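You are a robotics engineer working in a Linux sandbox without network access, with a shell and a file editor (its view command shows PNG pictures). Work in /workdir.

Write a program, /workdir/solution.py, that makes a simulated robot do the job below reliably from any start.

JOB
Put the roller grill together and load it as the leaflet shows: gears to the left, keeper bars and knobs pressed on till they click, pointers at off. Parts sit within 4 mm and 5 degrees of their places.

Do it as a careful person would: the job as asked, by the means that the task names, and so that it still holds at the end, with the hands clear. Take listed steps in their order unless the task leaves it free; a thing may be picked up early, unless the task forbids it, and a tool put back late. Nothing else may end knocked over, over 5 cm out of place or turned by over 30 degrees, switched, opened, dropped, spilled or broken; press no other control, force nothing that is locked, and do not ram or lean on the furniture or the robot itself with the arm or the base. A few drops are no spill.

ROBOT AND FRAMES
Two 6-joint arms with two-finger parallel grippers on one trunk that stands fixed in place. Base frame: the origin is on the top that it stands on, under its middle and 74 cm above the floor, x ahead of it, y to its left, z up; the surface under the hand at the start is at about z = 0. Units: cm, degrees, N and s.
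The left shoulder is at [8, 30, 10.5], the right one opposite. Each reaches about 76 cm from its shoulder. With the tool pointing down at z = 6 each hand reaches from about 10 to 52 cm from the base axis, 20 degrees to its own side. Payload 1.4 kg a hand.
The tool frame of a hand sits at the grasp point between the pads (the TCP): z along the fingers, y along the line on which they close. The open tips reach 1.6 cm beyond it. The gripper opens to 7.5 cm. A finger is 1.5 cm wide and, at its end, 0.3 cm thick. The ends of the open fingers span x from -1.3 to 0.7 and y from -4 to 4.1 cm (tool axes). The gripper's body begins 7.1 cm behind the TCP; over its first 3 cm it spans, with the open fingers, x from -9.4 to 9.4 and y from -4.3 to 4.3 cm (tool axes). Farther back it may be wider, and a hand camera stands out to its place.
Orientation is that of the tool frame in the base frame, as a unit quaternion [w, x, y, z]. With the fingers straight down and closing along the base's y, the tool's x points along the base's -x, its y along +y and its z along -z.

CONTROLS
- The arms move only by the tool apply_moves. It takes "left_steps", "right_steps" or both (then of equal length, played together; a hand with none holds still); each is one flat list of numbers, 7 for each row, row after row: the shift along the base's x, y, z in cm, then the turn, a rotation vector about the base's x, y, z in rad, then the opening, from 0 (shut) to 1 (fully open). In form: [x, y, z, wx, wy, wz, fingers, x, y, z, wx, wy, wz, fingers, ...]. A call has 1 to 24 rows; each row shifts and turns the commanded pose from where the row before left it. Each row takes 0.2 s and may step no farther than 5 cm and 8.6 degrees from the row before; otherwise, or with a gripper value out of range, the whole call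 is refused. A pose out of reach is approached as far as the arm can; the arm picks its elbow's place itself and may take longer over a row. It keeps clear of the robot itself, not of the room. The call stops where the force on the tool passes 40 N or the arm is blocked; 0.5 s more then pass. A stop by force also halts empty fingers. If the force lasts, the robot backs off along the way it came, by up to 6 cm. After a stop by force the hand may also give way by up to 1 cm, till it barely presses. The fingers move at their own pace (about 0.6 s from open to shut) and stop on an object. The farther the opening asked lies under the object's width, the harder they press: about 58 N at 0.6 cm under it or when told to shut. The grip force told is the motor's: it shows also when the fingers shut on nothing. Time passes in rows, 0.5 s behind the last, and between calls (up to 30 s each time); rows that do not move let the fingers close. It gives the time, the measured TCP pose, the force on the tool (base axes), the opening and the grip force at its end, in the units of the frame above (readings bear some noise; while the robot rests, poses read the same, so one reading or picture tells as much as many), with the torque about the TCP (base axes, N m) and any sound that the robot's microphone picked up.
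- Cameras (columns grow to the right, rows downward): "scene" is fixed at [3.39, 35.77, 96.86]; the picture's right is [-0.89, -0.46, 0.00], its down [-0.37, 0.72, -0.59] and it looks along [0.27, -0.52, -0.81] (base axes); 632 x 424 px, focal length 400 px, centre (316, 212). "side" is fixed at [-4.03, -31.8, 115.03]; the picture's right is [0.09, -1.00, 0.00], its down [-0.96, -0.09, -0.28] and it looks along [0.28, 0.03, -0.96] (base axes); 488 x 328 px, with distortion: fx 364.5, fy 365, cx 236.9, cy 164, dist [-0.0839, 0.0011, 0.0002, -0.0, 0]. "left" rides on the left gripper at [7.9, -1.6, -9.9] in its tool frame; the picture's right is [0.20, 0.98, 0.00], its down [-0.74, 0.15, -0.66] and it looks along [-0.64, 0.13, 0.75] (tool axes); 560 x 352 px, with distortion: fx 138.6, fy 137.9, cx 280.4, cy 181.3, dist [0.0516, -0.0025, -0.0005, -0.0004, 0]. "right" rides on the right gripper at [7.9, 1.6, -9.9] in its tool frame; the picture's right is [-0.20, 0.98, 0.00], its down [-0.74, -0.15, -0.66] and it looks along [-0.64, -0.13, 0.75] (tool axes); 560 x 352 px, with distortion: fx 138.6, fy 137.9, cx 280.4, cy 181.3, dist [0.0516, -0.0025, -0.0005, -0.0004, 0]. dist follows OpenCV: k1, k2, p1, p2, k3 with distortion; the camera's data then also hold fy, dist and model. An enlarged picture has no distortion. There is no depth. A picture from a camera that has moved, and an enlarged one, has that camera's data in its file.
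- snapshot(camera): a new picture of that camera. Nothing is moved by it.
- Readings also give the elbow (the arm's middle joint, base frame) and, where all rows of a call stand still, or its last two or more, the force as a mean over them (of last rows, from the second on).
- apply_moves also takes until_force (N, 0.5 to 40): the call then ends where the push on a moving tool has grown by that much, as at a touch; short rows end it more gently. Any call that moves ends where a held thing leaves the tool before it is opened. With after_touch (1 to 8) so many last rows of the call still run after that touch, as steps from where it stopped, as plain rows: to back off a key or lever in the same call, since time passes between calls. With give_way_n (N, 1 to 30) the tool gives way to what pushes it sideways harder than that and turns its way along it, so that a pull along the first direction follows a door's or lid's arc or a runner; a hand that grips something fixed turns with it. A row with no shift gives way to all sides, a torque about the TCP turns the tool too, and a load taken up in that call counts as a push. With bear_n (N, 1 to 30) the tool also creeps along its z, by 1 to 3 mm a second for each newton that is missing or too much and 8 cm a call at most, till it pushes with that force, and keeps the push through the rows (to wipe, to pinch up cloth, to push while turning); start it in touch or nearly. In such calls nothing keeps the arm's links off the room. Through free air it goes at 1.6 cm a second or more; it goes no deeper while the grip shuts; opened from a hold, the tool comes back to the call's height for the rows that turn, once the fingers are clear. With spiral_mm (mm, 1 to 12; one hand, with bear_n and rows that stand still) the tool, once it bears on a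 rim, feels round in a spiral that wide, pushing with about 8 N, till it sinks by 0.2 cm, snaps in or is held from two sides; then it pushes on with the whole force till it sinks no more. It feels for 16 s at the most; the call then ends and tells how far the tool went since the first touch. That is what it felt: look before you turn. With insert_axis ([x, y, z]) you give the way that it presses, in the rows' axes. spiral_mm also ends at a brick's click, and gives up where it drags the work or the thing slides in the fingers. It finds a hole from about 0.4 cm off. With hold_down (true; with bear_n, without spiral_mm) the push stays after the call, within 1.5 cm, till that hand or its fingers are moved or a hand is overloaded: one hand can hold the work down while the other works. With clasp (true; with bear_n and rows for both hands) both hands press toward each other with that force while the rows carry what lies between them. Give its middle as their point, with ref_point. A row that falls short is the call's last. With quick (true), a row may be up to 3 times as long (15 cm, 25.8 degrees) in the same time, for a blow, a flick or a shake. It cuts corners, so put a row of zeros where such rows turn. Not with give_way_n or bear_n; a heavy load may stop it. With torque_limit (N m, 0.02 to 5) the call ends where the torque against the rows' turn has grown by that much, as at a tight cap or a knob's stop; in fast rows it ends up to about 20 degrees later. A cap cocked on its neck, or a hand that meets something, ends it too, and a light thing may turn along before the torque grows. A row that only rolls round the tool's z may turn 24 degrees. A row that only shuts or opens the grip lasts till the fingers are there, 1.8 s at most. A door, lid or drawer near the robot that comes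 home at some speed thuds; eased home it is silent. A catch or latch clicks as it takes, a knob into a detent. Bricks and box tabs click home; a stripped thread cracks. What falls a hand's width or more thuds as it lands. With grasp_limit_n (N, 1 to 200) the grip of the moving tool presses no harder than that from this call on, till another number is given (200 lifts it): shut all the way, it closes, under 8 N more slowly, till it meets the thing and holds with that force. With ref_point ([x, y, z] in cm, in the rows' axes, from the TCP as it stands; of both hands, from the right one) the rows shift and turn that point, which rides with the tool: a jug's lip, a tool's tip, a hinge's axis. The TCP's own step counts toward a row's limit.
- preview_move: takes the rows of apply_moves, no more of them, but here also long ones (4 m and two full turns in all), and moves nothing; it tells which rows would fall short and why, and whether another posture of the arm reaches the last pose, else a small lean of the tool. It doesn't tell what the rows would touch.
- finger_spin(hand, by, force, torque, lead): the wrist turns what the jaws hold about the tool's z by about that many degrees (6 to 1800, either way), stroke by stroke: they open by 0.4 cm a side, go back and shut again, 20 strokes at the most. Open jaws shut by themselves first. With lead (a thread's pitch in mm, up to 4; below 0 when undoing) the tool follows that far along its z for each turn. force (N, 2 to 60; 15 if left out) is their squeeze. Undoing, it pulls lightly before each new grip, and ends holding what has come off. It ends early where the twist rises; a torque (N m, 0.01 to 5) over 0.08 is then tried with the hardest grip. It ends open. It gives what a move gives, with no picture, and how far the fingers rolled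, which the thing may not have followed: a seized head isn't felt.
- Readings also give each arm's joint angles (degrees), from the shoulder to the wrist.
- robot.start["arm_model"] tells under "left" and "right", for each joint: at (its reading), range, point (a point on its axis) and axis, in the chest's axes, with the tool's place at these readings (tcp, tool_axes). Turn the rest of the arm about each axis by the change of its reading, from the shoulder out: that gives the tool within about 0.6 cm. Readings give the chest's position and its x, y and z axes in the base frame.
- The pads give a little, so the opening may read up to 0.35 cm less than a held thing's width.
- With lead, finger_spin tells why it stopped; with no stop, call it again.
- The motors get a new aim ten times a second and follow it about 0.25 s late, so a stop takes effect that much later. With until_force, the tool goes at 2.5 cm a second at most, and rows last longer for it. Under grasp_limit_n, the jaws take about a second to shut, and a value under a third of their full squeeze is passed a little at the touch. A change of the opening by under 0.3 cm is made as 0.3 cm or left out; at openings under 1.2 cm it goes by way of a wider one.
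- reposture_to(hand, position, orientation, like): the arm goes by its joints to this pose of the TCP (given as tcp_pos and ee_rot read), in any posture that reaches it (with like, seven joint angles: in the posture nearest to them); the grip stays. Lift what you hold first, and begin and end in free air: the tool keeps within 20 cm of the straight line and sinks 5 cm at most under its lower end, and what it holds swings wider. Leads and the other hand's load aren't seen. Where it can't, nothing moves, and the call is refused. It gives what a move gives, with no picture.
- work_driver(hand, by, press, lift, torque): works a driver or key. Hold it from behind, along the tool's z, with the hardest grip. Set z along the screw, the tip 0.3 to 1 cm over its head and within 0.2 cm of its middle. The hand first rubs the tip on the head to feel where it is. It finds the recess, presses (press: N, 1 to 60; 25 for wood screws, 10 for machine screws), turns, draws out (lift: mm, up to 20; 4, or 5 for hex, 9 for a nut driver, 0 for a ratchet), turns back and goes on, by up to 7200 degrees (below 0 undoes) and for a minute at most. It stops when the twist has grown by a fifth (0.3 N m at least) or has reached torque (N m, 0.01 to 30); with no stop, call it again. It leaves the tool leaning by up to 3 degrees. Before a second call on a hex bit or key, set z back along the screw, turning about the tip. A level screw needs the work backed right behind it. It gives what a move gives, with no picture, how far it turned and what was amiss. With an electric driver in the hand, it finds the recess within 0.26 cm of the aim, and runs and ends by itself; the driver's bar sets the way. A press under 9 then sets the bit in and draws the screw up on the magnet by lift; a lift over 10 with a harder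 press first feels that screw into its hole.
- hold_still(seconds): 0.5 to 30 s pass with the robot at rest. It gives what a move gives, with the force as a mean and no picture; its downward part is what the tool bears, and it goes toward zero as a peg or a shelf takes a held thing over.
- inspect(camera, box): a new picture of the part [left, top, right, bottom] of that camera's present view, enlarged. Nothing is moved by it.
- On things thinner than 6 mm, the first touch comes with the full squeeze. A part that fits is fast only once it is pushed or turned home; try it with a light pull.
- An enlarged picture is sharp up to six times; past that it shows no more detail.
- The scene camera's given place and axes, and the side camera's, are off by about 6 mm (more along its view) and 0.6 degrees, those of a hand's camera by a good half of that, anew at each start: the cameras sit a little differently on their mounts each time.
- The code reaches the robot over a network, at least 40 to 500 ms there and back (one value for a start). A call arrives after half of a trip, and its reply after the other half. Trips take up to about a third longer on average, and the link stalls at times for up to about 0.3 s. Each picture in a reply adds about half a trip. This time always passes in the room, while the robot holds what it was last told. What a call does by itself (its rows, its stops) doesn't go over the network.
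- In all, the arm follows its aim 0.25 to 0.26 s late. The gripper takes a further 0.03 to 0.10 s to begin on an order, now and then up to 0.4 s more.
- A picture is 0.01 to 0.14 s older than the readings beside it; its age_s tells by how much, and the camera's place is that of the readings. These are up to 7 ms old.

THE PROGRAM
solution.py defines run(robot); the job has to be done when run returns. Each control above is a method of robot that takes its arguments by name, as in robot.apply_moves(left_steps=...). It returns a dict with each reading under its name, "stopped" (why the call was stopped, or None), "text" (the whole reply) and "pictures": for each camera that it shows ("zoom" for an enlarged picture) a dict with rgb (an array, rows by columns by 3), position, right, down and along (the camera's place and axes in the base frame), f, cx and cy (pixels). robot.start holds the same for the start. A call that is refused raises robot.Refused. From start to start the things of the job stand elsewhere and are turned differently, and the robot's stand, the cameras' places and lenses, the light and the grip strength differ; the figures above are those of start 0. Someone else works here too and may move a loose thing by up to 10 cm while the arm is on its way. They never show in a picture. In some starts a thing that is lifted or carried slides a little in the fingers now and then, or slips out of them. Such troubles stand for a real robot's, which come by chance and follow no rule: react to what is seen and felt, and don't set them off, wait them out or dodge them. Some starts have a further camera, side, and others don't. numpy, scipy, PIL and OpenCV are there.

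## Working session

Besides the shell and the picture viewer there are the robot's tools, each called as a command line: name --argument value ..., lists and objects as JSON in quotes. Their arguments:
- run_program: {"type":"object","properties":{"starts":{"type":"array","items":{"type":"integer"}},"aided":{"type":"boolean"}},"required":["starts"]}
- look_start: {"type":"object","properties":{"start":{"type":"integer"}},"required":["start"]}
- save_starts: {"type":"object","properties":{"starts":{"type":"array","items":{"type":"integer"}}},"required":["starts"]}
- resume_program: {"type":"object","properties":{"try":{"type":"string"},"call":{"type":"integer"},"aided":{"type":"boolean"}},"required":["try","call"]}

Start 0 reads:
time: 0.0
left_tcp_pos: [39.93, 29.24, 12.5]
left_ee_rot: [0.0, -0.004, 1.0, -0.01]
left_contact_force: [-0.9, -0.8, 0.8]
left_moment: [-0.03, 0.01, 0.03]
left_width: 7.5
left_grip_force: 0.1
left_joint angles: [0.6, 25.1, 0.0, 73.8, 81.0, 88.9, 1.1]
left_elbow: [19.2, 29.91, 34.41]
right_tcp_pos: [20.04, -51.83, 13.11]
right_ee_rot: [-0.009, 0.009, 1.0, 0.006]
right_contact_force: [0.0, 0.1, 0.1]
right_moment: [0.01, 0.01, 0.01]
right_width: 7.5
right_grip_force: 0.1
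right_joint angles: [-49.7, 4.2, 0.0, 99.1, 78.0, 90.3, -48.8]
right_elbow: [8.52, -33.0, 36.79]
chest position: [-0.01, 0.0, 10.52]
chest axes: [[1.0, 0.0, 0.0], [0.0, 1.0, 0.0], [0.0, 0.0, 1.0]]
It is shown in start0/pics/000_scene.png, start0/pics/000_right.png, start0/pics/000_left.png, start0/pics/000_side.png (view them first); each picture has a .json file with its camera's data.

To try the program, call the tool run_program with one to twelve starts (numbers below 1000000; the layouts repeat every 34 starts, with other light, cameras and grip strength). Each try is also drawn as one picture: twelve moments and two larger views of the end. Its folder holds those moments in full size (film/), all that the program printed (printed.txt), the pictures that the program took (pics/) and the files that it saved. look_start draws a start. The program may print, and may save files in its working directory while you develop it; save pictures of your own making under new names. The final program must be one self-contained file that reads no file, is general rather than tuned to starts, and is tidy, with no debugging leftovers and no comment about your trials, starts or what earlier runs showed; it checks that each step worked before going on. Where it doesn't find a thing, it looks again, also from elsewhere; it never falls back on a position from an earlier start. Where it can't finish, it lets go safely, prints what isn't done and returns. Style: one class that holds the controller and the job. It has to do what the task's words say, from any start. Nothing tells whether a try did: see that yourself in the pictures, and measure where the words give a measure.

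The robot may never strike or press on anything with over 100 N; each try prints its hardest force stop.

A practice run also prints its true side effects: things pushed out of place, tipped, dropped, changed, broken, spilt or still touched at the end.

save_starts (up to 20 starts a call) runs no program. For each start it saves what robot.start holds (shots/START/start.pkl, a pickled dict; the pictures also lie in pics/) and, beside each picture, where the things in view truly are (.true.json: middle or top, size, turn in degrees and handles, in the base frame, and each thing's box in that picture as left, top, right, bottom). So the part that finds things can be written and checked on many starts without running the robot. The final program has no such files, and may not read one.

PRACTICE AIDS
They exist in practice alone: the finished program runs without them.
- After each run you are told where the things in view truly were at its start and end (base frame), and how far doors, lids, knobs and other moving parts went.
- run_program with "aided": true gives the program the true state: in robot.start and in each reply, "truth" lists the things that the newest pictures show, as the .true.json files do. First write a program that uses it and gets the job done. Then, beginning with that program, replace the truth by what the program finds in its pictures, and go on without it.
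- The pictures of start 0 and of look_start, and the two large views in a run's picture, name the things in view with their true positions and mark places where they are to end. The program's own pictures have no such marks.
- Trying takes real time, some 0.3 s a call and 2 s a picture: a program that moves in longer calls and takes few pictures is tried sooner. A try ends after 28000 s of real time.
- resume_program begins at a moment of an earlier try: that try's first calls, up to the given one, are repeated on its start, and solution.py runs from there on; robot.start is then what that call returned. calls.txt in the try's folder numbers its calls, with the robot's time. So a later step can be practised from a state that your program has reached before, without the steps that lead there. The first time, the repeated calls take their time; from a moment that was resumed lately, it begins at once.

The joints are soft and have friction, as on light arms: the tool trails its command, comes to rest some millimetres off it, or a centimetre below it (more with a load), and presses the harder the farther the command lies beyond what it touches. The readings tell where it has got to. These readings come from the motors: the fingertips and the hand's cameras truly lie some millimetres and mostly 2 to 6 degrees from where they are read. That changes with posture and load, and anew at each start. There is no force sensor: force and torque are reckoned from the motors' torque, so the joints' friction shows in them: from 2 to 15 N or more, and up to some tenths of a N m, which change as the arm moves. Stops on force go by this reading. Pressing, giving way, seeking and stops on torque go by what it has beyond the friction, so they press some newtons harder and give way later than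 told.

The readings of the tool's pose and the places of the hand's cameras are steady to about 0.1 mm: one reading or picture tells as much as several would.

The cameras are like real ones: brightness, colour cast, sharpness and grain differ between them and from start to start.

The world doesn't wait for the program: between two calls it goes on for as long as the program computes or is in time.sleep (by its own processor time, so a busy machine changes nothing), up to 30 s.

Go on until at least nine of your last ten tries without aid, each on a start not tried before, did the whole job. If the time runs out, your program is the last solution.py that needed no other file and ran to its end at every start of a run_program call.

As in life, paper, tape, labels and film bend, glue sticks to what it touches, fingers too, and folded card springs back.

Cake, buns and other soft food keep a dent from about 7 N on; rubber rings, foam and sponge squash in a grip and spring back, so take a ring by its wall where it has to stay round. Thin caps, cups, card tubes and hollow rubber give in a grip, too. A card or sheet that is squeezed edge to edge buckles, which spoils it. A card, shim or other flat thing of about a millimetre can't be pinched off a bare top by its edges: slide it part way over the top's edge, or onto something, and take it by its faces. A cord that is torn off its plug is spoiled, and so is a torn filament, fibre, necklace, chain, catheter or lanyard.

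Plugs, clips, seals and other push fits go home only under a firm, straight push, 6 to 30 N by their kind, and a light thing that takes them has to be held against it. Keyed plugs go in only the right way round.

```bash
cd /workdir; ls -laR . | head -50; cat start0/pics/*.json
```

```text
.:
total 16
drwxr-xr-x  4 agent agent 4096 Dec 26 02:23 .
drwxr-xr-x 22 root  root  4096 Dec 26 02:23 ..
drwxr-xr-x  2 agent agent 4096 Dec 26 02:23 pics
drwxr-xr-x  3 agent agent 4096 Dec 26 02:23 start0

./pics:
total 8
drwxr-xr-x 2 agent agent 4096 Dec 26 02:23 .
drwxr-xr-x 4 agent agent 4096 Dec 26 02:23 ..

./start0:
total 12
drwxr-xr-x 3 agent agent 4096 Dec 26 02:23 .
drwxr-xr-x 4 agent agent 4096 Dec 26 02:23 ..
drwxr-xr-x 2 agent agent 4096 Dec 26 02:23 pics

./start0/pics:
total 1248
drwxr-xr-x 2 agent agent   4096 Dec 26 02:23 .
drwxr-xr-x 3 agent agent   4096 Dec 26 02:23 ..
-rw-r--r-- 1 agent agent    275 Jan  1  1970 000_left.json
-rw-r--r-- 1 agent agent 256507 Jan  1  1970 000_left.png
-rw-r--r-- 1 agent agent    276 Jan  1  1970 000_right.json
-rw-r--r-- 1 agent agent 285527 Jan  1  1970 000_right.png
-rw-r--r-- 1 agent agent    194 Jan  1  1970 000_scene.json
-rw-r--r-- 1 agent agent 474975 Jan  1  1970 000_scene.png
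-rw-r--r-- 1 agent agent    272 Jan  1  1970 000_side.json
-rw-r--r-- 1 agent agent 230074 Jan  1  1970 000_side.png
{"position": [32.16, 27.75, 22.5], "right": [-0.2107, 0.9773, -0.0186], "down": [0.7357, 0.1711, 0.6553], "along": [0.6437, 0.1245, -0.7551], "f": 138.6, "cx": 280.4, "cy": 181.3, "fy": 137.9, "dist": [0.0516, -0.0025, -0.0005, -0.0004, 0], "model": "radial", "age_s": 0.051}{"position": [12.34, -50.22, 23.25], "right": [0.2194, 0.9756, 0.0091], "down": [0.7466, -0.1738, 0.6422], "along": [0.6281, -0.1342, -0.7665], "f": 138.6, "cx": 280.4, "cy": 181.3, "fy": 137.9, "dist": [0.0516, -0.0025, -0.0005, -0.0004, 0], "model": "radial", "age_s": 0.04}{"position": [3.39, 35.77, 96.86], "right": [-0.8895, -0.457, 0.0], "down": [-0.3692, 0.7186, -0.5894], "along": [0.2694, -0.5242, -0.8079], "f": 399.8, "cx": 316.0, "cy": 212.0, "age_s": 0.038}{"position": [-4.03, -31.8, 115.03], "right": [0.0923, -0.9957, 0.0], "down": [-0.9551, -0.0886, -0.2828], "along": [0.2816, 0.0261, -0.9592], "f": 364.5, "cx": 236.9, "cy": 164.0, "fy": 365.0, "dist": [-0.0839, 0.0011, 0.0002, -0.0, 0], "model": "radial", "age_s": 0.051}
```

View /workdir/start0/pics/000_scene.png

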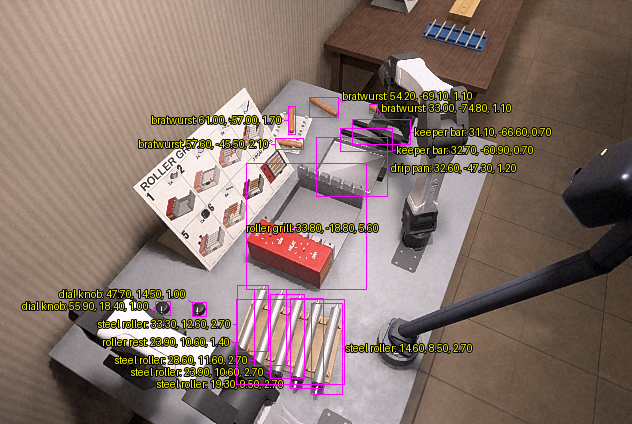

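View /workdir/start0/pics/000_right.png

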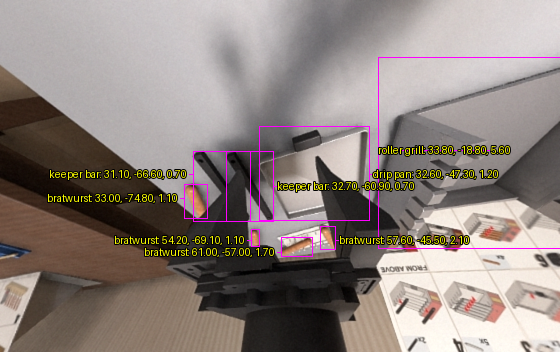

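View /workdir/start0/pics/000_left.png

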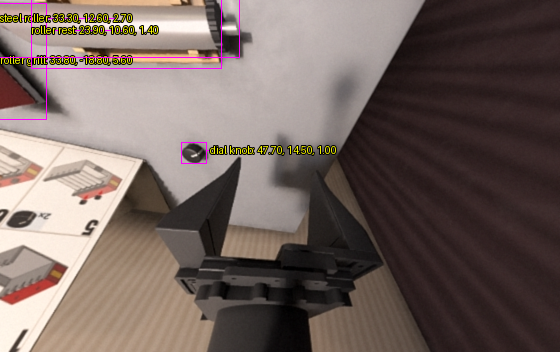

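View /workdir/start0/pics/000_side.png

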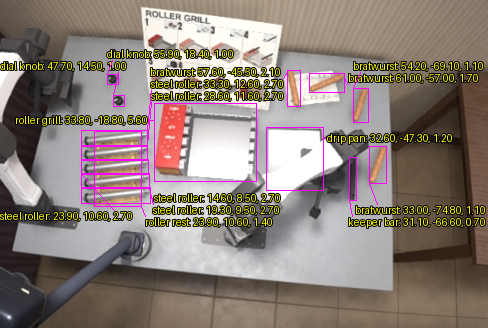

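save_starts --starts '[0,1,2,3,4,5,6,7,8,9,10,11,12,13,14,15,16,17,18,19]'

```text
shots/0: start.pkl, pics/000_scene.true.json, pics/000_right.true.json, pics/000_left.true.json, pics/000_side.true.json
shots/1: start.pkl, pics/000_scene.true.json, pics/000_right.true.json, pics/000_left.true.json, pics/000_side.true.json
shots/2: start.pkl, pics/000_scene.true.json, pics/000_right.true.json, pics/000_left.true.json, pics/000_side.true.json
shots/3: start.pkl, pics/000_scene.true.json, pics/000_right.true.json, pics/000_left.true.json, pics/000_side.true.json
shots/4: start.pkl, pics/000_scene.true.json, pics/000_right.true.json, pics/000_left.true.json, pics/000_side.true.json
shots/5: start.pkl, pics/000_scene.true.json, pics/000_right.true.json, pics/000_left.true.json, pics/000_side.true.json
shots/6: start.pkl, pics/000_scene.true.json, pics/000_right.true.json, pics/000_left.true.json, pics/000_side.true.json
shots/7: start.pkl, pics/000_scene.true.json, pics/000_right.true.json, pics/000_left.true.json, pics/000_side.true.json
shots/8: start.pkl, pics/000_scene.true.json, pics/000_right.true.json, pics/000_left.true.json, pics/000_side.true.json
shots/9: start.pkl, pics/000_scene.true.json, pics/000_right.true.json, pics/000_left.true.json, pics/000_side.true.json
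shots/10: start.pkl, pics/000_scene.true.json, pics/000_right.true.json, pics/000_left.true.json, pics/000_side.true.json
shots/11: start.pkl, pics/000_scene.true.json, pics/000_right.true.json, pics/000_left.true.json, pics/000_side.true.json
shots/12: start.pkl, pics/000_scene.true.json, pics/000_right.true.json, pics/000_left.true.json, pics/000_side.true.json
shots/13: start.pkl, pics/000_scene.true.json, pics/000_right.true.json, pics/000_left.true.json, pics/000_side.true.json
shots/14: start.pkl, pics/000_scene.true.json, pics/000_right.true.json, pics/000_left.true.json, pics/000_side.true.json
shots/15: start.pkl, pics/000_scene.true.json, pics/000_right.true.json, pics/000_left.true.json, pics/000_side.true.json
shots/16: start.pkl, pics/000_scene.true.json, pics/000_right.true.json, pics/000_left.true.json, pics/000_side.true.json
shots/17: start.pkl, pics/000_scene.true.json, pics/000_right.true.json, pics/000_left.true.json, pics/000_side.true.json
shots/18: start.pkl, pics/000_scene.true.json, pics/000_right.true.json, pics/000_left.true.json, pics/000_side.true.json
shots/19: start.pkl, pics/000_scene.true.json, pics/000_right.true.json, pics/000_left.true.json, pics/000_side.true.json
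```

```bash
cd /workdir; nproc; free -g; python3 -c "
import sys, numpy, scipy, cv2, PIL
print(sys.version, numpy.__version__, scipy.__version__, cv2.__version__, PIL.__version__)"; pip list 2>/dev/null; which gcc g++ cc
```

```text
2
               total        used        free      shared  buff/cache   available
Mem:               3           0           3           0           0           3
Swap:              0           0           0
3.13.15 (main, Aug  5 2026, 12:25:43) [GCC 15.3.0] 2.3.5 1.16.1 4.12.0 12.3.0which: no gcc in (/usr/local/sbin:/usr/local/bin:/usr/sbin:/usr/bin:/sbin:/bin)
which: no g++ in (/usr/local/sbin:/usr/local/bin:/usr/sbin:/usr/bin:/sbin:/bin)
which: no cc in (/usr/local/sbin:/usr/local/bin:/usr/sbin:/usr/bin:/sbin:/bin)
```

save_starts --starts '[20,21,22,23,24,25,26,27,28,29,30,31,32,33]'

```text
shots/20: start.pkl, pics/000_scene.true.json, pics/000_right.true.json, pics/000_left.true.json, pics/000_side.true.json
shots/21: start.pkl, pics/000_scene.true.json, pics/000_right.true.json, pics/000_left.true.json, pics/000_side.true.json
shots/22: start.pkl, pics/000_scene.true.json, pics/000_right.true.json, pics/000_left.true.json, pics/000_side.true.json
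shots/23: start.pkl, pics/000_scene.true.json, pics/000_right.true.json, pics/000_left.true.json, pics/000_side.true.json
shots/24: start.pkl, pics/000_scene.true.json, pics/000_right.true.json, pics/000_left.true.json, pics/000_side.true.json
shots/25: start.pkl, pics/000_scene.true.json, pics/000_right.true.json, pics/000_left.true.json, pics/000_side.true.json
shots/26: start.pkl, pics/000_scene.true.json, pics/000_right.true.json, pics/000_left.true.json, pics/000_side.true.json
shots/27: start.pkl, pics/000_scene.true.json, pics/000_right.true.json, pics/000_left.true.json, pics/000_side.true.json
shots/28: start.pkl, pics/000_scene.true.json, pics/000_right.true.json, pics/000_left.true.json, pics/000_side.true.json
shots/29: start.pkl, pics/000_scene.true.json, pics/000_right.true.json, pics/000_left.true.json, pics/000_side.true.json
shots/30: start.pkl, pics/000_scene.true.json, pics/000_right.true.json, pics/000_left.true.json, pics/000_side.true.json
shots/31: start.pkl, pics/000_scene.true.json, pics/000_right.true.json, pics/000_left.true.json, pics/000_side.true.json
shots/32: start.pkl, pics/000_scene.true.json, pics/000_right.true.json, pics/000_left.true.json, pics/000_side.true.json
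shots/33: start.pkl, pics/000_scene.true.json, pics/000_right.true.json, pics/000_left.true.json, pics/000_side.true.json
```

```bash
cd /workdir; ls shots/0 shots/0/pics; cat shots/0/pics/000_scene.true.json; echo; python3 -c "
import pickle
d=pickle.load(open('shots/0/start.pkl','rb'))
for k,v in d.items():
    if k=='pictures':
        for c,p in v.items(): print(c,{a:(b.shape if a=='rgb' else b) for a,b in p.items()})
    else: print(k,':',v)
"
```

```text
shots/0:
pics
start.pkl

shots/0/pics:
000_left.json
000_left.png
000_left.true.json
000_right.json
000_right.png
000_right.true.json
000_scene.json
000_scene.png
000_scene.true.json
000_side.json
000_side.png
000_side.true.json
{"time_s": 0.0, "things": [{"name": "roller grill", "centre": [33.8, -18.8, 5.6], "size": [29.6, 21.0, 11.1], "yaw": -89.0, "tilt": 0, "foot_top_z": [0.0, 11.1], "box": [246, 163, 366, 289]}, {"name": "drip pan", "centre": [32.6, -47.3, 1.2], "size": [18.4, 20.8, 2.4], "yaw": -86.0, "tilt": 0, "foot_top_z": [0.0, 2.4], "box": [316, 137, 387, 196]}, {"name": "steel roller", "centre": [14.6, 8.5, 2.7], "size": [21.6, 3.0, 3.0], "yaw": -78.0, "tilt": 0, "foot_top_z": [1.2, 4.2], "box": [311, 303, 342, 394]}, {"name": "steel roller", "centre": [19.3, 9.5, 2.7], "size": [21.6, 3.0, 3.0], "yaw": -78.0, "tilt": 0, "foot_top_z": [1.2, 4.2], "box": [290, 298, 323, 388]}, {"name": "steel roller", "centre": [23.9, 10.6, 2.7], "size": [21.6, 3.0, 3.0], "yaw": -78.0, "tilt": 0, "foot_top_z": [1.2, 4.2], "box": [270, 294, 304, 378]}, {"name": "steel roller", "centre": [28.6, 11.6, 2.7], "size": [21.6, 3.0, 3.0], "yaw": -78.0, "tilt": 0, "foot_top_z": [1.2, 4.2], "box": [254, 289, 286, 365]}, {"name": "steel roller", "centre": [33.3, 12.6, 2.7], "size": [21.6, 3.0, 3.0], "yaw": -78.0, "tilt": 0, "foot_top_z":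 [1.2, 4.2], "box": [237, 285, 268, 351]}, {"name": "bratwurst", "centre": [57.6, -45.5, 2.1], "size": [13.4, 2.2, 2.2], "yaw": 13.0, "tilt": 0, "foot_top_z": [1.0, 3.2], "box": [275, 138, 303, 149]}, {"name": "bratwurst", "centre": [61.0, -57.0, 1.7], "size": [13.4, 2.2, 2.2], "yaw": 120.0, "tilt": 45, "foot_top_z": [0.2, 3.2], "box": [288, 106, 295, 134]}, {"name": "bratwurst", "centre": [33.0, -74.8, 1.1], "size": [13.4, 2.2, 2.2], "yaw": -20.0, "tilt": 0, "foot_top_z": [0.0, 2.2], "box": [369, 104, 377, 113]}, {"name": "bratwurst", "centre": [54.2, -69.1, 1.1], "size": [13.4, 2.2, 2.2], "yaw": 164.0, "tilt": 0, "foot_top_z": [0.0, 2.2], "box": [309, 97, 338, 117]}, {"name": "keeper bar", "centre": [32.7, -60.9, 0.7], "size": [1.6, 21.0, 1.4], "yaw": -88.0, "tilt": 0, "foot_top_z": [0.0, 1.4], "box": [340, 128, 392, 151]}, {"name": "dial knob", "centre": [47.7, 14.5, 1.0], "size": [3.2, 3.2, 2.0], "yaw": -149.0, "tilt": 0, "foot_top_z": [0.0, 2.0], "box": [192, 302, 206, 316]}, {"name": "keeper bar", "centre": [31.1, -66.6, 0.7], "size": [1.6, 21.0, 1.4], "yaw": -91.0, "tilt": 0, "foot_top_z": [0.0, 1.4], "box": [352, 119, 410, 144]}, {"name": "dial knob", "centre": [55.9, 18.4, 1.0], "size": [3.2, 3.2, 2.0], "yaw": -140.0, "tilt": 0, "foot_top_z": [0.0, 2.0], "box": [155, 301, 170, 315]}, {"name": "roller rest", "centre": [23.9, 10.6, 1.4], "size": [15.0, 24.0, 2.7], "yaw": -78.0, "tilt": 0, "foot_top_z": [0.0, 2.7], "box": [236, 299, 344, 384]}]}
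stopped : None
text : time: 0.0
left_tcp_pos: [39.93, 29.24, 12.5]
left_ee_rot: [0.0, -0.004, 1.0, -0.01]
left_contact_force: [-0.9, -0.8, 0.8]
left_moment: [-0.03, 0.01, 0.03]
left_width: 7.5
left_grip_force: 0.1
left_joint angles: [0.6, 25.1, 0.0, 73.8, 81.0, 88.9, 1.1]
left_elbow: [19.2, 29.91, 34.41]
right_tcp_pos: [20.04, -51.83, 13.11]
right_ee_rot: [-0.009, 0.009, 1.0, 0.006]
right_contact_force: [0.0, 0.1, 0.1]
right_moment: [0.01, 0.01, 0.01]
right_width: 7.5
right_grip_force: 0.1
right_joint angles: [-49.7, 4.2, 0.0, 99.1, 78.0, 90.3, -48.8]
right_elbow: [8.52, -33.0, 36.79]
chest position: [-0.01, 0.0, 10.52]
chest axes: [[1.0, 0.0, 0.0], [0.0, 1.0, 0.0], [0.0, 0.0, 1.0]]
time : 0.0
left_tcp_pos : [39.93, 29.24, 12.5]
left_ee_rot : [0.0, -0.004, 1.0, -0.01]
left_contact_force : [-0.9, -0.8, 0.8]
left_moment : [-0.03, 0.01, 0.03]
left_width : 7.5
left_grip_force : 0.1
left_joint angles : [0.6, 25.1, 0.0, 73.8, 81.0, 88.9, 1.1]
left_elbow : [19.2, 29.91, 34.41]
right_tcp_pos : [20.04, -51.83, 13.11]
right_ee_rot : [-0.009, 0.009, 1.0, 0.006]
right_contact_force : [0.0, 0.1, 0.1]
right_moment : [0.01, 0.01, 0.01]
right_width : 7.5
right_grip_force : 0.1
right_joint angles : [-49.7, 4.2, 0.0, 99.1, 78.0, 90.3, -48.8]
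right_elbow : [8.52, -33.0, 36.79]
chest position : [-0.01, 0.0, 10.52]
chest axes : [[1.0, 0.0, 0.0], [0.0, 1.0, 0.0], [0.0, 0.0, 1.0]]
scene {'position': array([ 3.39, 35.77, 96.86]), 'right': array([-0.8895, -0.457 ,  0.    ]), 'down': array([-0.3692,  0.7186, -0.5894]), 'along': array([ 0.2694, -0.5242, -0.8079]), 'f': 399.8, 'cx': 316.0, 'cy': 212.0, 'age_s': 0.038, 'rgb': (424, 632, 3)}
right {'position': array([ 12.34, -50.22,  23.25]), 'right': array([0.2194, 0.9756, 0.0091]), 'down': array([ 0.7466, -0.1738,  0.6422]), 'along': array([ 0.6281, -0.1342, -0.7665]), 'f': 138.6, 'cx': 280.4, 'cy': 181.3, 'fy': 137.9, 'dist': array([ 0.0516, -0.0025, -0.0005, -0.0004,  0.    ]), 'model': 'radial', 'age_s': 0.04, 'rgb': (352, 560, 3)}
left {'position': array([32.16, 27.75, 22.5 ]), 'right': array([-0.2107,  0.9773, -0.0186]), 'down': array([0.7357, 0.1711, 0.6553]), 'along': array([ 0.6437,  0.1245, -0.7551]), 'f': 138.6, 'cx': 280.4, 'cy': 181.3, 'fy': 137.9, 'dist': array([ 0.0516, -0.0025, -0.0005, -0.0004,  0.    ]), 'model': 'radial', 'age_s': 0.051, 'rgb': (352, 560, 3)}
side {'position': array([ -4.03, -31.8 , 115.03]), 'right': array([ 0.0923, -0.9957,  0.    ]), 'down': array([-0.9551, -0.0886, -0.2828]), 'along': array([ 0.2816,  0.0261, -0.9592]), 'f': 364.5, 'cx': 236.9, 'cy': 164.0, 'fy': 365.0, 'dist': array([-0.0839,  0.0011,  0.0002, -0.    ,  0.    ]), 'model': 'radial', 'age_s': 0.051, 'rgb': (328, 488, 3)}
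arm_model : {'left': {'at': [0.6, 25.09, 0.0, 73.83, 81.02, 88.92, 1.07], 'range': [[-148.0, 173.0], [-88.0, 118.0], [0.0, 0.0], [2.0, 175.0], [-88.0, 88.0], [2.0, 178.0], [-118.0, 118.0]], 'point': [[6.0, 30.0, -4.09], [8.0, 29.98, 0.0], [8.0, 29.98, 0.0], [19.19, 29.86, 23.91], [44.33, 29.6, 26.04], [48.28, 29.56, 18.65], [44.34, 29.53, 15.11]], 'axis': [[0.0, 0.0, -1.0], [0.0104, 0.9999, 0.0], [0.0, 0.0, 0.0], [0.0104, 0.9999, 0.0], [0.0104, 0.9999, 0.0], [0.9999, -0.0104, 0.001], [-0.0008, 0.0188, 0.9998]], 'slides': [False, False, False, False, False, False, False], 'tcp': [39.95, 29.25, 2.01], 'tool_axes': [[-1.0, -0.0082, -0.0007], [-0.0082, 0.9998, -0.0188], [0.0008, -0.0188, -0.9998]]}, 'right': {'at': [-49.73, 4.17, 0.0, 99.07, 77.98, 90.32, -48.75], 'range': [[-148.0, 173.0], [-88.0, 118.0], [0.0, 0.0], [2.0, 175.0], [-88.0, 88.0], [2.0, 178.0], [-118.0, 118.0]], 'point': [[6.0, -30.0, -4.09], [7.29, -31.52, 0.0], [7.29, -31.52, 0.0], [8.54, -32.99, 26.33], [24.84, -52.23, 26.56], [27.29, -55.13, 19.08], [24.67, -52.07, 15.63]], 'axis': [[0.0, 0.0, 1.0], [0.763, 0.6465, 0.0], [0.0, 0.0, 0.0], [0.763, 0.6465, 0.0], [0.763, 0.6465, 0.0], [-0.6463, 0.7628, 0.0213], [-0.0181, 0.0127, -0.9998]], 'slides': [False, False, False, False, False, False, False], 'tcp': [20.04, -51.83, 2.62], 'tool_axes': [[-0.9997, 0.0168, 0.0183], [0.017, 0.9998, 0.0123], [-0.0181, 0.0127, -0.9998]]}}
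```

```bash
cd /workdir; cat > montage.py <<'EOF'
import sys, cv2, numpy as np
def montage(files, out, cols=3, scale=1.0, labels=None):
    ims=[cv2.imread(f) if isinstance(f,str) else f for f in files]
    ims=[cv2.resize(i,None,fx=scale,fy=scale,interpolation=cv2.INTER_AREA if scale<1 else cv2.INTER_CUBIC) for i in ims]
    h=max(i.shape[0] for i in ims); w=max(i.shape[1] for i in ims)
    rows=(len(ims)+cols-1)//cols
    M=np.zeros((rows*h,cols*w,3),np.uint8)
    for k,i in enumerate(ims):
        M[(k//cols)*h:(k//cols)*h+i.shape[0],(k%cols)*w:(k%cols)*w+i.shape[1]]=i
        lab=labels[k] if labels else (files[k][-40:] if isinstance(files[k],str) else str(k))
        cv2.putText(M,str(lab),((k%cols)*w+3,(k//cols)*h+14),0,0.45,(0,255,255),1)
    cv2.imwrite(out,M)
if __name__=='__main__':
    montage(sys.argv[4:],sys.argv[1],int(sys.argv[2]),float(sys.argv[3]))
EOF
python3 montage.py m.png 3 1 shots/{1,2,3,4,5,6,7,8,9}/pics/000_scene.png
python3 - <<'EOF'
import json,pickle,glob,os
for s in range(34):
    d=pickle.load(open(f'shots/{s}/start.pkl','rb'))
    th={}
    for f in glob.glob(f'shots/{s}/pics/*.true.json'):
        for t in json.load(open(f))['things']:
            th[(t['name'],tuple(t['centre']))]=t
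    print(s, list(d['pictures']), d['chest position'], d['left_tcp_pos'], d['right_tcp_pos'], d['pictures']['scene']['position'], d['pictures']['scene']['rgb'].shape, d['pictures']['scene']['f'], d['pictures']['left']['f'], d['pictures']['left']['rgb'].shape)
    by={}
    for (n,c),t in sorted(th.items()): by.setdefault(n,[]).append(t)
    for n,l in by.items():
        if n=='steel roller': print('   ',n,len(l),l[0]['size'],[t['yaw'] for t in l]); continue
        print('   ',n,l[0]['size'],[(t['centre'],t['yaw']) for t in l])
    if s>9: break
EOF
```

```text
0 ['scene', 'right', 'left', 'side'] [-0.01, 0.0, 10.52] [39.93, 29.24, 12.5] [20.04, -51.83, 13.11] [ 3.39 35.77 96.86] (424, 632, 3) 399.8 138.6 (352, 560, 3)
    bratwurst [13.4, 2.2, 2.2] [([33.0, -74.8, 1.1], -20.0), ([54.2, -69.1, 1.1], 164.0), ([57.6, -45.5, 2.1], 13.0), ([61.0, -57.0, 1.7], 120.0)]
    dial knob [3.2, 3.2, 2.0] [([47.7, 14.5, 1.0], -149.0), ([55.9, 18.4, 1.0], -140.0)]
    drip pan [18.4, 20.8, 2.4] [([32.6, -47.3, 1.2], -86.0)]
    keeper bar [1.6, 21.0, 1.4] [([31.1, -66.6, 0.7], -91.0), ([32.7, -60.9, 0.7], -88.0)]
    roller grill [29.6, 21.0, 11.1] [([33.8, -18.8, 5.6], -89.0)]
    roller rest [15.0, 24.0, 2.7] [([23.9, 10.6, 1.4], -78.0)]
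    steel roller 5 [21.6, 3.0, 3.0] [-78.0, -78.0, -78.0, -78.0, -78.0]
1 ['scene', 'right', 'left', 'side'] [0.01, 0.01, 10.49] [39.98, 29.33, 11.38] [39.87, -29.22, 12.19] [-1.81 47.82 99.58] (424, 632, 3) 399.5 138.6 (352, 560, 3)
    bratwurst [13.4, 2.2, 2.2] [([27.0, -51.9, 1.1], -22.0), ([53.5, -26.8, 2.1], -5.0), ([53.9, -22.4, 2.1], -5.0), ([54.3, -46.6, 1.1], 179.0)]
    dial knob [3.2, 3.2, 2.0] [([55.8, 35.0, 1.0], -147.0), ([63.5, 35.8, 1.0], 92.0)]
    drip pan [18.4, 20.8, 2.4] [([33.0, -26.1, 1.2], -87.0)]
    keeper bar [1.6, 21.0, 1.4] [([32.5, -44.4, 0.7], -90.0), ([33.6, -39.9, 0.7], -93.0)]
    roller grill [29.6, 21.0, 11.1] [([34.4, 1.0, 5.6], -96.0)]
    roller rest [15.0, 24.0, 2.7] [([35.9, 32.6, 1.4], -88.0)]
    steel roller 5 [21.6, 3.0, 3.0] [76.0, -88.0, -88.0, -88.0, -88.0]
2 ['scene', 'right', 'left', 'side'] [-0.01, -0.0, 10.51] [39.98, 29.24, 11.61] [39.89, -29.23, 12.29] [-39.82 -74.56 112.6 ] (424, 632, 3) 582.5 138.6 (352, 560, 3)
    bratwurst [13.4, 2.2, 2.2] [([51.4, -38.2, 2.1], -4.0), ([52.1, -47.8, 1.1], -142.0), ([52.4, -25.1, 2.1], -4.0), ([65.0, -28.0, 1.1], -77.0)]
    dial knob [3.2, 3.2, 2.0] [([54.4, 42.0, 1.0], -93.0), ([62.8, 39.5, 1.0], -157.0)]
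    drip pan [18.4, 20.8, 2.4] [([27.0, -28.1, 1.2], -90.0)]
    keeper bar [1.6, 21.0, 1.4] [([32.5, -39.8, 0.7], -90.0), ([33.1, -51.1, 0.7], -58.0)]
    roller grill [29.6, 21.0, 11.1] [([37.1, 0.0, 5.6], -95.0)]
    roller rest [15.0, 24.0, 2.7] [([35.1, 33.9, 1.4], -89.0)]
    steel roller 5 [21.6, 3.0, 3.0] [-89.0, -89.0, -89.0, -89.0, -89.0]
3 ['scene', 'right', 'left', 'side'] [-0.01, 0.02, 10.5] [40.03, 29.19, 12.44] [23.53, -49.5, 12.57] [ -2.39 -69.93 104.11] (424, 632, 3) 374.5 138.6 (352, 560, 3)
    bratwurst [13.4, 2.2, 2.2] [([51.3, -55.4, 2.1], -3.0), ([51.5, -51.0, 2.1], -3.0), ([55.0, -67.4, 1.1], -41.0), ([61.9, -42.3, 1.6], -179.0)]
    dial knob [3.2, 3.2, 2.0] [([55.4, 10.3, 1.0], -98.0), ([64.7, 13.9, 1.0], -76.0)]
    drip pan [18.4, 20.8, 2.4] [([18.7, -46.8, 1.2], -90.0)]
    keeper bar [1.6, 21.0, 1.4] [([29.8, -71.9, 0.7], -119.0), ([32.3, -62.8, 0.7], -92.0)]
    roller grill [29.6, 21.0, 11.1] [([35.7, -18.5, 5.6], -91.0)]
    roller rest [15.0, 24.0, 2.7] [([36.0, 14.2, 1.4], -81.0)]
    steel roller 5 [21.6, 3.0, 3.0] [100.0, -81.0, -81.0, -81.0, -81.0]
4 ['scene', 'right', 'left', 'side'] [-0.01, -0.01, 10.48] [39.97, 29.16, 11.58] [29.22, -42.98, 12.26] [-13.02  56.84  86.77] (424, 632, 3) 544.1 138.6 (352, 560, 3)
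    bratwurst [13.4, 2.2, 2.2] [([48.3, -48.1, 1.5], 113.0), ([53.2, -39.3, 2.1], -3.0), ([53.7, -30.5, 2.1], -3.0), ([60.2, -52.0, 1.1], 47.0)]
    dial knob [3.2, 3.2, 2.0] [([53.8, 32.8, 1.0], -141.0), ([55.6, 43.7, 1.0], 45.0)]
    drip pan [18.4, 20.8, 2.4] [([25.2, -32.5, 1.2], -94.0)]
    keeper bar [1.6, 21.0, 1.4] [([28.2, -45.7, 0.7], -88.0), ([32.1, -52.7, 0.7], -90.0)]
    roller grill [29.6, 21.0, 11.1] [([37.2, -4.1, 5.6], -98.0)]
    roller rest [15.0, 24.0, 2.7] [([35.5, 28.0, 1.4], -74.0)]
    steel roller 5 [21.6, 3.0, 3.0] [-74.0, -74.0, -74.0, -74.0, -74.0]
5 ['scene', 'right', 'left', 'side'] [0.0, -0.02, 10.52] [39.94, 29.2, 11.66] [39.98, -29.26, 12.3] [ 44.46 -74.65 104.05] (424, 632, 3) 421.6 138.6 (352, 560, 3)
    bratwurst [13.4, 2.2, 2.2] [([51.9, -32.1, 2.1], 1.0), ([52.0, -36.5, 2.1], 1.0), ([52.1, -40.9, 2.1], 1.0), ([65.5, -48.1, 1.1], -56.0)]
    dial knob [3.2, 3.2, 2.0] [([56.3, 20.0, 1.0], -71.0), ([62.3, 29.8, 1.0], 73.0)]
    drip pan [18.4, 20.8, 2.4] [([29.0, -37.4, 1.2], -97.0)]
    keeper bar [1.6, 21.0, 1.4] [([21.3, -59.4, 0.7], 66.0), ([32.3, -51.5, 0.7], -91.0)]
    roller grill [29.6, 21.0, 11.1] [([39.2, -9.4, 5.6], -92.0)]
    roller rest [15.0, 24.0, 2.7] [([33.8, 21.6, 1.4], -73.0)]
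    steel roller 5 [21.6, 3.0, 3.0] [101.0, -73.0, -73.0, -73.0, -73.0]
6 ['scene', 'right', 'left', 'side'] [0.01, -0.0, 10.51] [39.85, 29.21, 11.75] [39.96, -29.28, 12.42] [ 20.87 -80.67  95.51] (424, 632, 3) 404.9 138.6 (352, 560, 3)
    bratwurst [13.4, 2.2, 2.2] [([45.0, -59.4, 1.1], 121.0), ([50.9, -33.2, 2.1], 10.0), ([51.7, -37.5, 2.1], 10.0), ([65.9, -46.8, 1.1], -60.0)]
    dial knob [3.2, 3.2, 2.0] [([51.1, 18.4, 1.0], -73.0), ([56.6, 24.6, 1.0], -56.0)]
    drip pan [18.4, 20.8, 2.4] [([31.6, -36.8, 1.2], -90.0)]
    keeper bar [1.6, 21.0, 1.4] [([26.9, -57.6, 0.7], -85.0), ([32.5, -49.8, 0.7], -90.0)]
    roller grill [29.6, 21.0, 11.1] [([39.6, -10.5, 5.6], -89.0)]
    roller rest [15.0, 24.0, 2.7] [([27.9, 18.9, 1.4], -93.0)]
    steel roller 5 [21.6, 3.0, 3.0] [171.0, -93.0, -93.0, -93.0, -93.0]
7 ['scene', 'right', 'left', 'side'] [0.03, 0.0, 10.49] [39.77, 29.2, 11.5] [40.09, -29.22, 12.22] [32.42 62.11 99.88] (424, 632, 3) 438.3 138.6 (352, 560, 3)
    bratwurst [13.4, 2.2, 2.2] [([46.1, -34.1, 2.1], -3.0), ([46.6, -25.3, 2.1], -3.0), ([51.1, -43.5, 1.4], -31.0), ([59.7, -28.6, 1.1], -93.0)]
    dial knob [3.2, 3.2, 2.0] [([54.5, 31.4, 1.0], -99.0), ([60.4, 39.9, 1.0], 69.0)]
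    drip pan [18.4, 20.8, 2.4] [([25.2, -26.8, 1.2], -90.0)]
    keeper bar [1.6, 21.0, 1.4] [([27.5, -39.8, 0.7], -90.0), ([28.7, -51.1, 0.7], 142.0)]
    roller grill [29.6, 21.0, 11.1] [([35.2, 2.3, 5.6], -91.0)]
    sausage board [12.0, 18.0, 2.1] [([46.2, -31.9, 1.1], -3.0)]
    steel roller 5 [21.6, 3.0, 3.0] [-114.0, -114.0, -114.0, -114.0, -114.0]
8 ['scene', 'right', 'left', 'side'] [-0.01, 0.0, 10.5] [39.83, 29.26, 11.54] [25.95, -47.2, 12.25] [ 32.65 -99.78  72.21] (424, 632, 3) 416.2 138.6 (352, 560, 3)
    bratwurst [13.4, 2.2, 2.2] [([53.4, -48.3, 2.1], -2.0), ([53.7, -39.5, 2.1], -2.0), ([58.6, -59.0, 1.1], -175.0), ([64.4, -27.5, 1.1], -8.0)]
    dial knob [3.2, 3.2, 2.0] [([52.1, 29.4, 1.0], 39.0), ([59.7, 25.4, 1.0], 81.0)]
    drip pan [18.4, 20.8, 2.4] [([21.9, -33.1, 1.2], -178.0)]
    keeper bar [1.6, 21.0, 1.4] [([17.3, -47.2, 0.7], 90.0), ([30.3, -58.5, 0.7], -114.0)]
    roller grill [29.6, 21.0, 11.1] [([29.4, -5.8, 5.6], 172.0)]
    roller rest [15.0, 24.0, 2.7] [([29.1, 20.5, 1.4], -94.0)]
    steel roller 5 [21.6, 3.0, 3.0] [-94.0, -94.0, -94.0, -94.0, -94.0]
9 ['scene', 'right', 'left', 'side'] [0.01, -0.01, 10.51] [39.96, 29.16, 10.76] [39.87, -29.26, 13.36] [-8.41 -2.01 63.35] (424, 632, 3) 297.4 138.6 (352, 560, 3)
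    bratwurst [13.4, 2.2, 2.2] [([49.4, -28.7, 2.1], 9.0), ([50.6, -55.3, 1.1], 165.0), ([50.7, -37.4, 2.1], 9.0), ([54.9, -48.4, 1.1], -153.0)]
    dial knob [3.2, 3.2, 2.0] [([54.1, 31.8, 1.0], -117.0), ([60.7, 38.3, 1.0], -22.0)]
    drip pan [18.4, 20.8, 2.4] [([29.7, -32.3, 1.2], -89.0)]
    keeper bar [1.6, 21.0, 1.4] [([8.5, -52.6, 0.7], 54.0), ([29.5, -46.2, 0.7], -84.0)]
    roller grill [29.6, 21.0, 11.1] [([34.6, -3.8, 5.6], -98.0)]
    roller rest [15.0, 24.0, 2.7] [([33.0, 25.5, 1.4], -94.0)]
    steel roller 5 [21.6, 3.0, 3.0] [-98.0, -94.0, -94.0, -94.0, -94.0]
10 ['scene', 'right', 'left', 'side'] [-0.0, 0.01, 10.51] [39.88, 29.18, 11.51] [38.33, -45.71, 12.33] [-23.32 -72.04 120.49] (424, 632, 3) 574.8 138.6 (352, 560, 3)
    bratwurst [13.4, 2.2, 2.2] [([38.6, -47.8, 1.1], -91.0), ([54.4, -30.4, 2.1], -5.0), ([55.3, -21.6, 2.1], -5.0), ([55.8, -47.1, 1.1], -160.0)]
    dial knob [3.2, 3.2, 2.0] [([56.7, 29.0, 1.0], 92.0), ([60.4, 36.0, 1.0], -179.0)]
    drip pan [18.4, 20.8, 2.4] [([29.0, -25.8, 1.2], -90.0)]
    keeper bar [1.6, 21.0, 1.4] [([22.8, -45.9, 0.7], 82.0), ([32.4, -38.4, 0.7], -91.0)]
    roller grill [29.6, 21.0, 11.1] [([35.5, 1.4, 5.6], -98.0)]
    roller rest [15.0, 24.0, 2.7] [([37.1, 32.0, 1.4], -94.0)]
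    steel roller 5 [21.6, 3.0, 3.0] [88.0, -94.0, -94.0, -94.0, -94.0]
```

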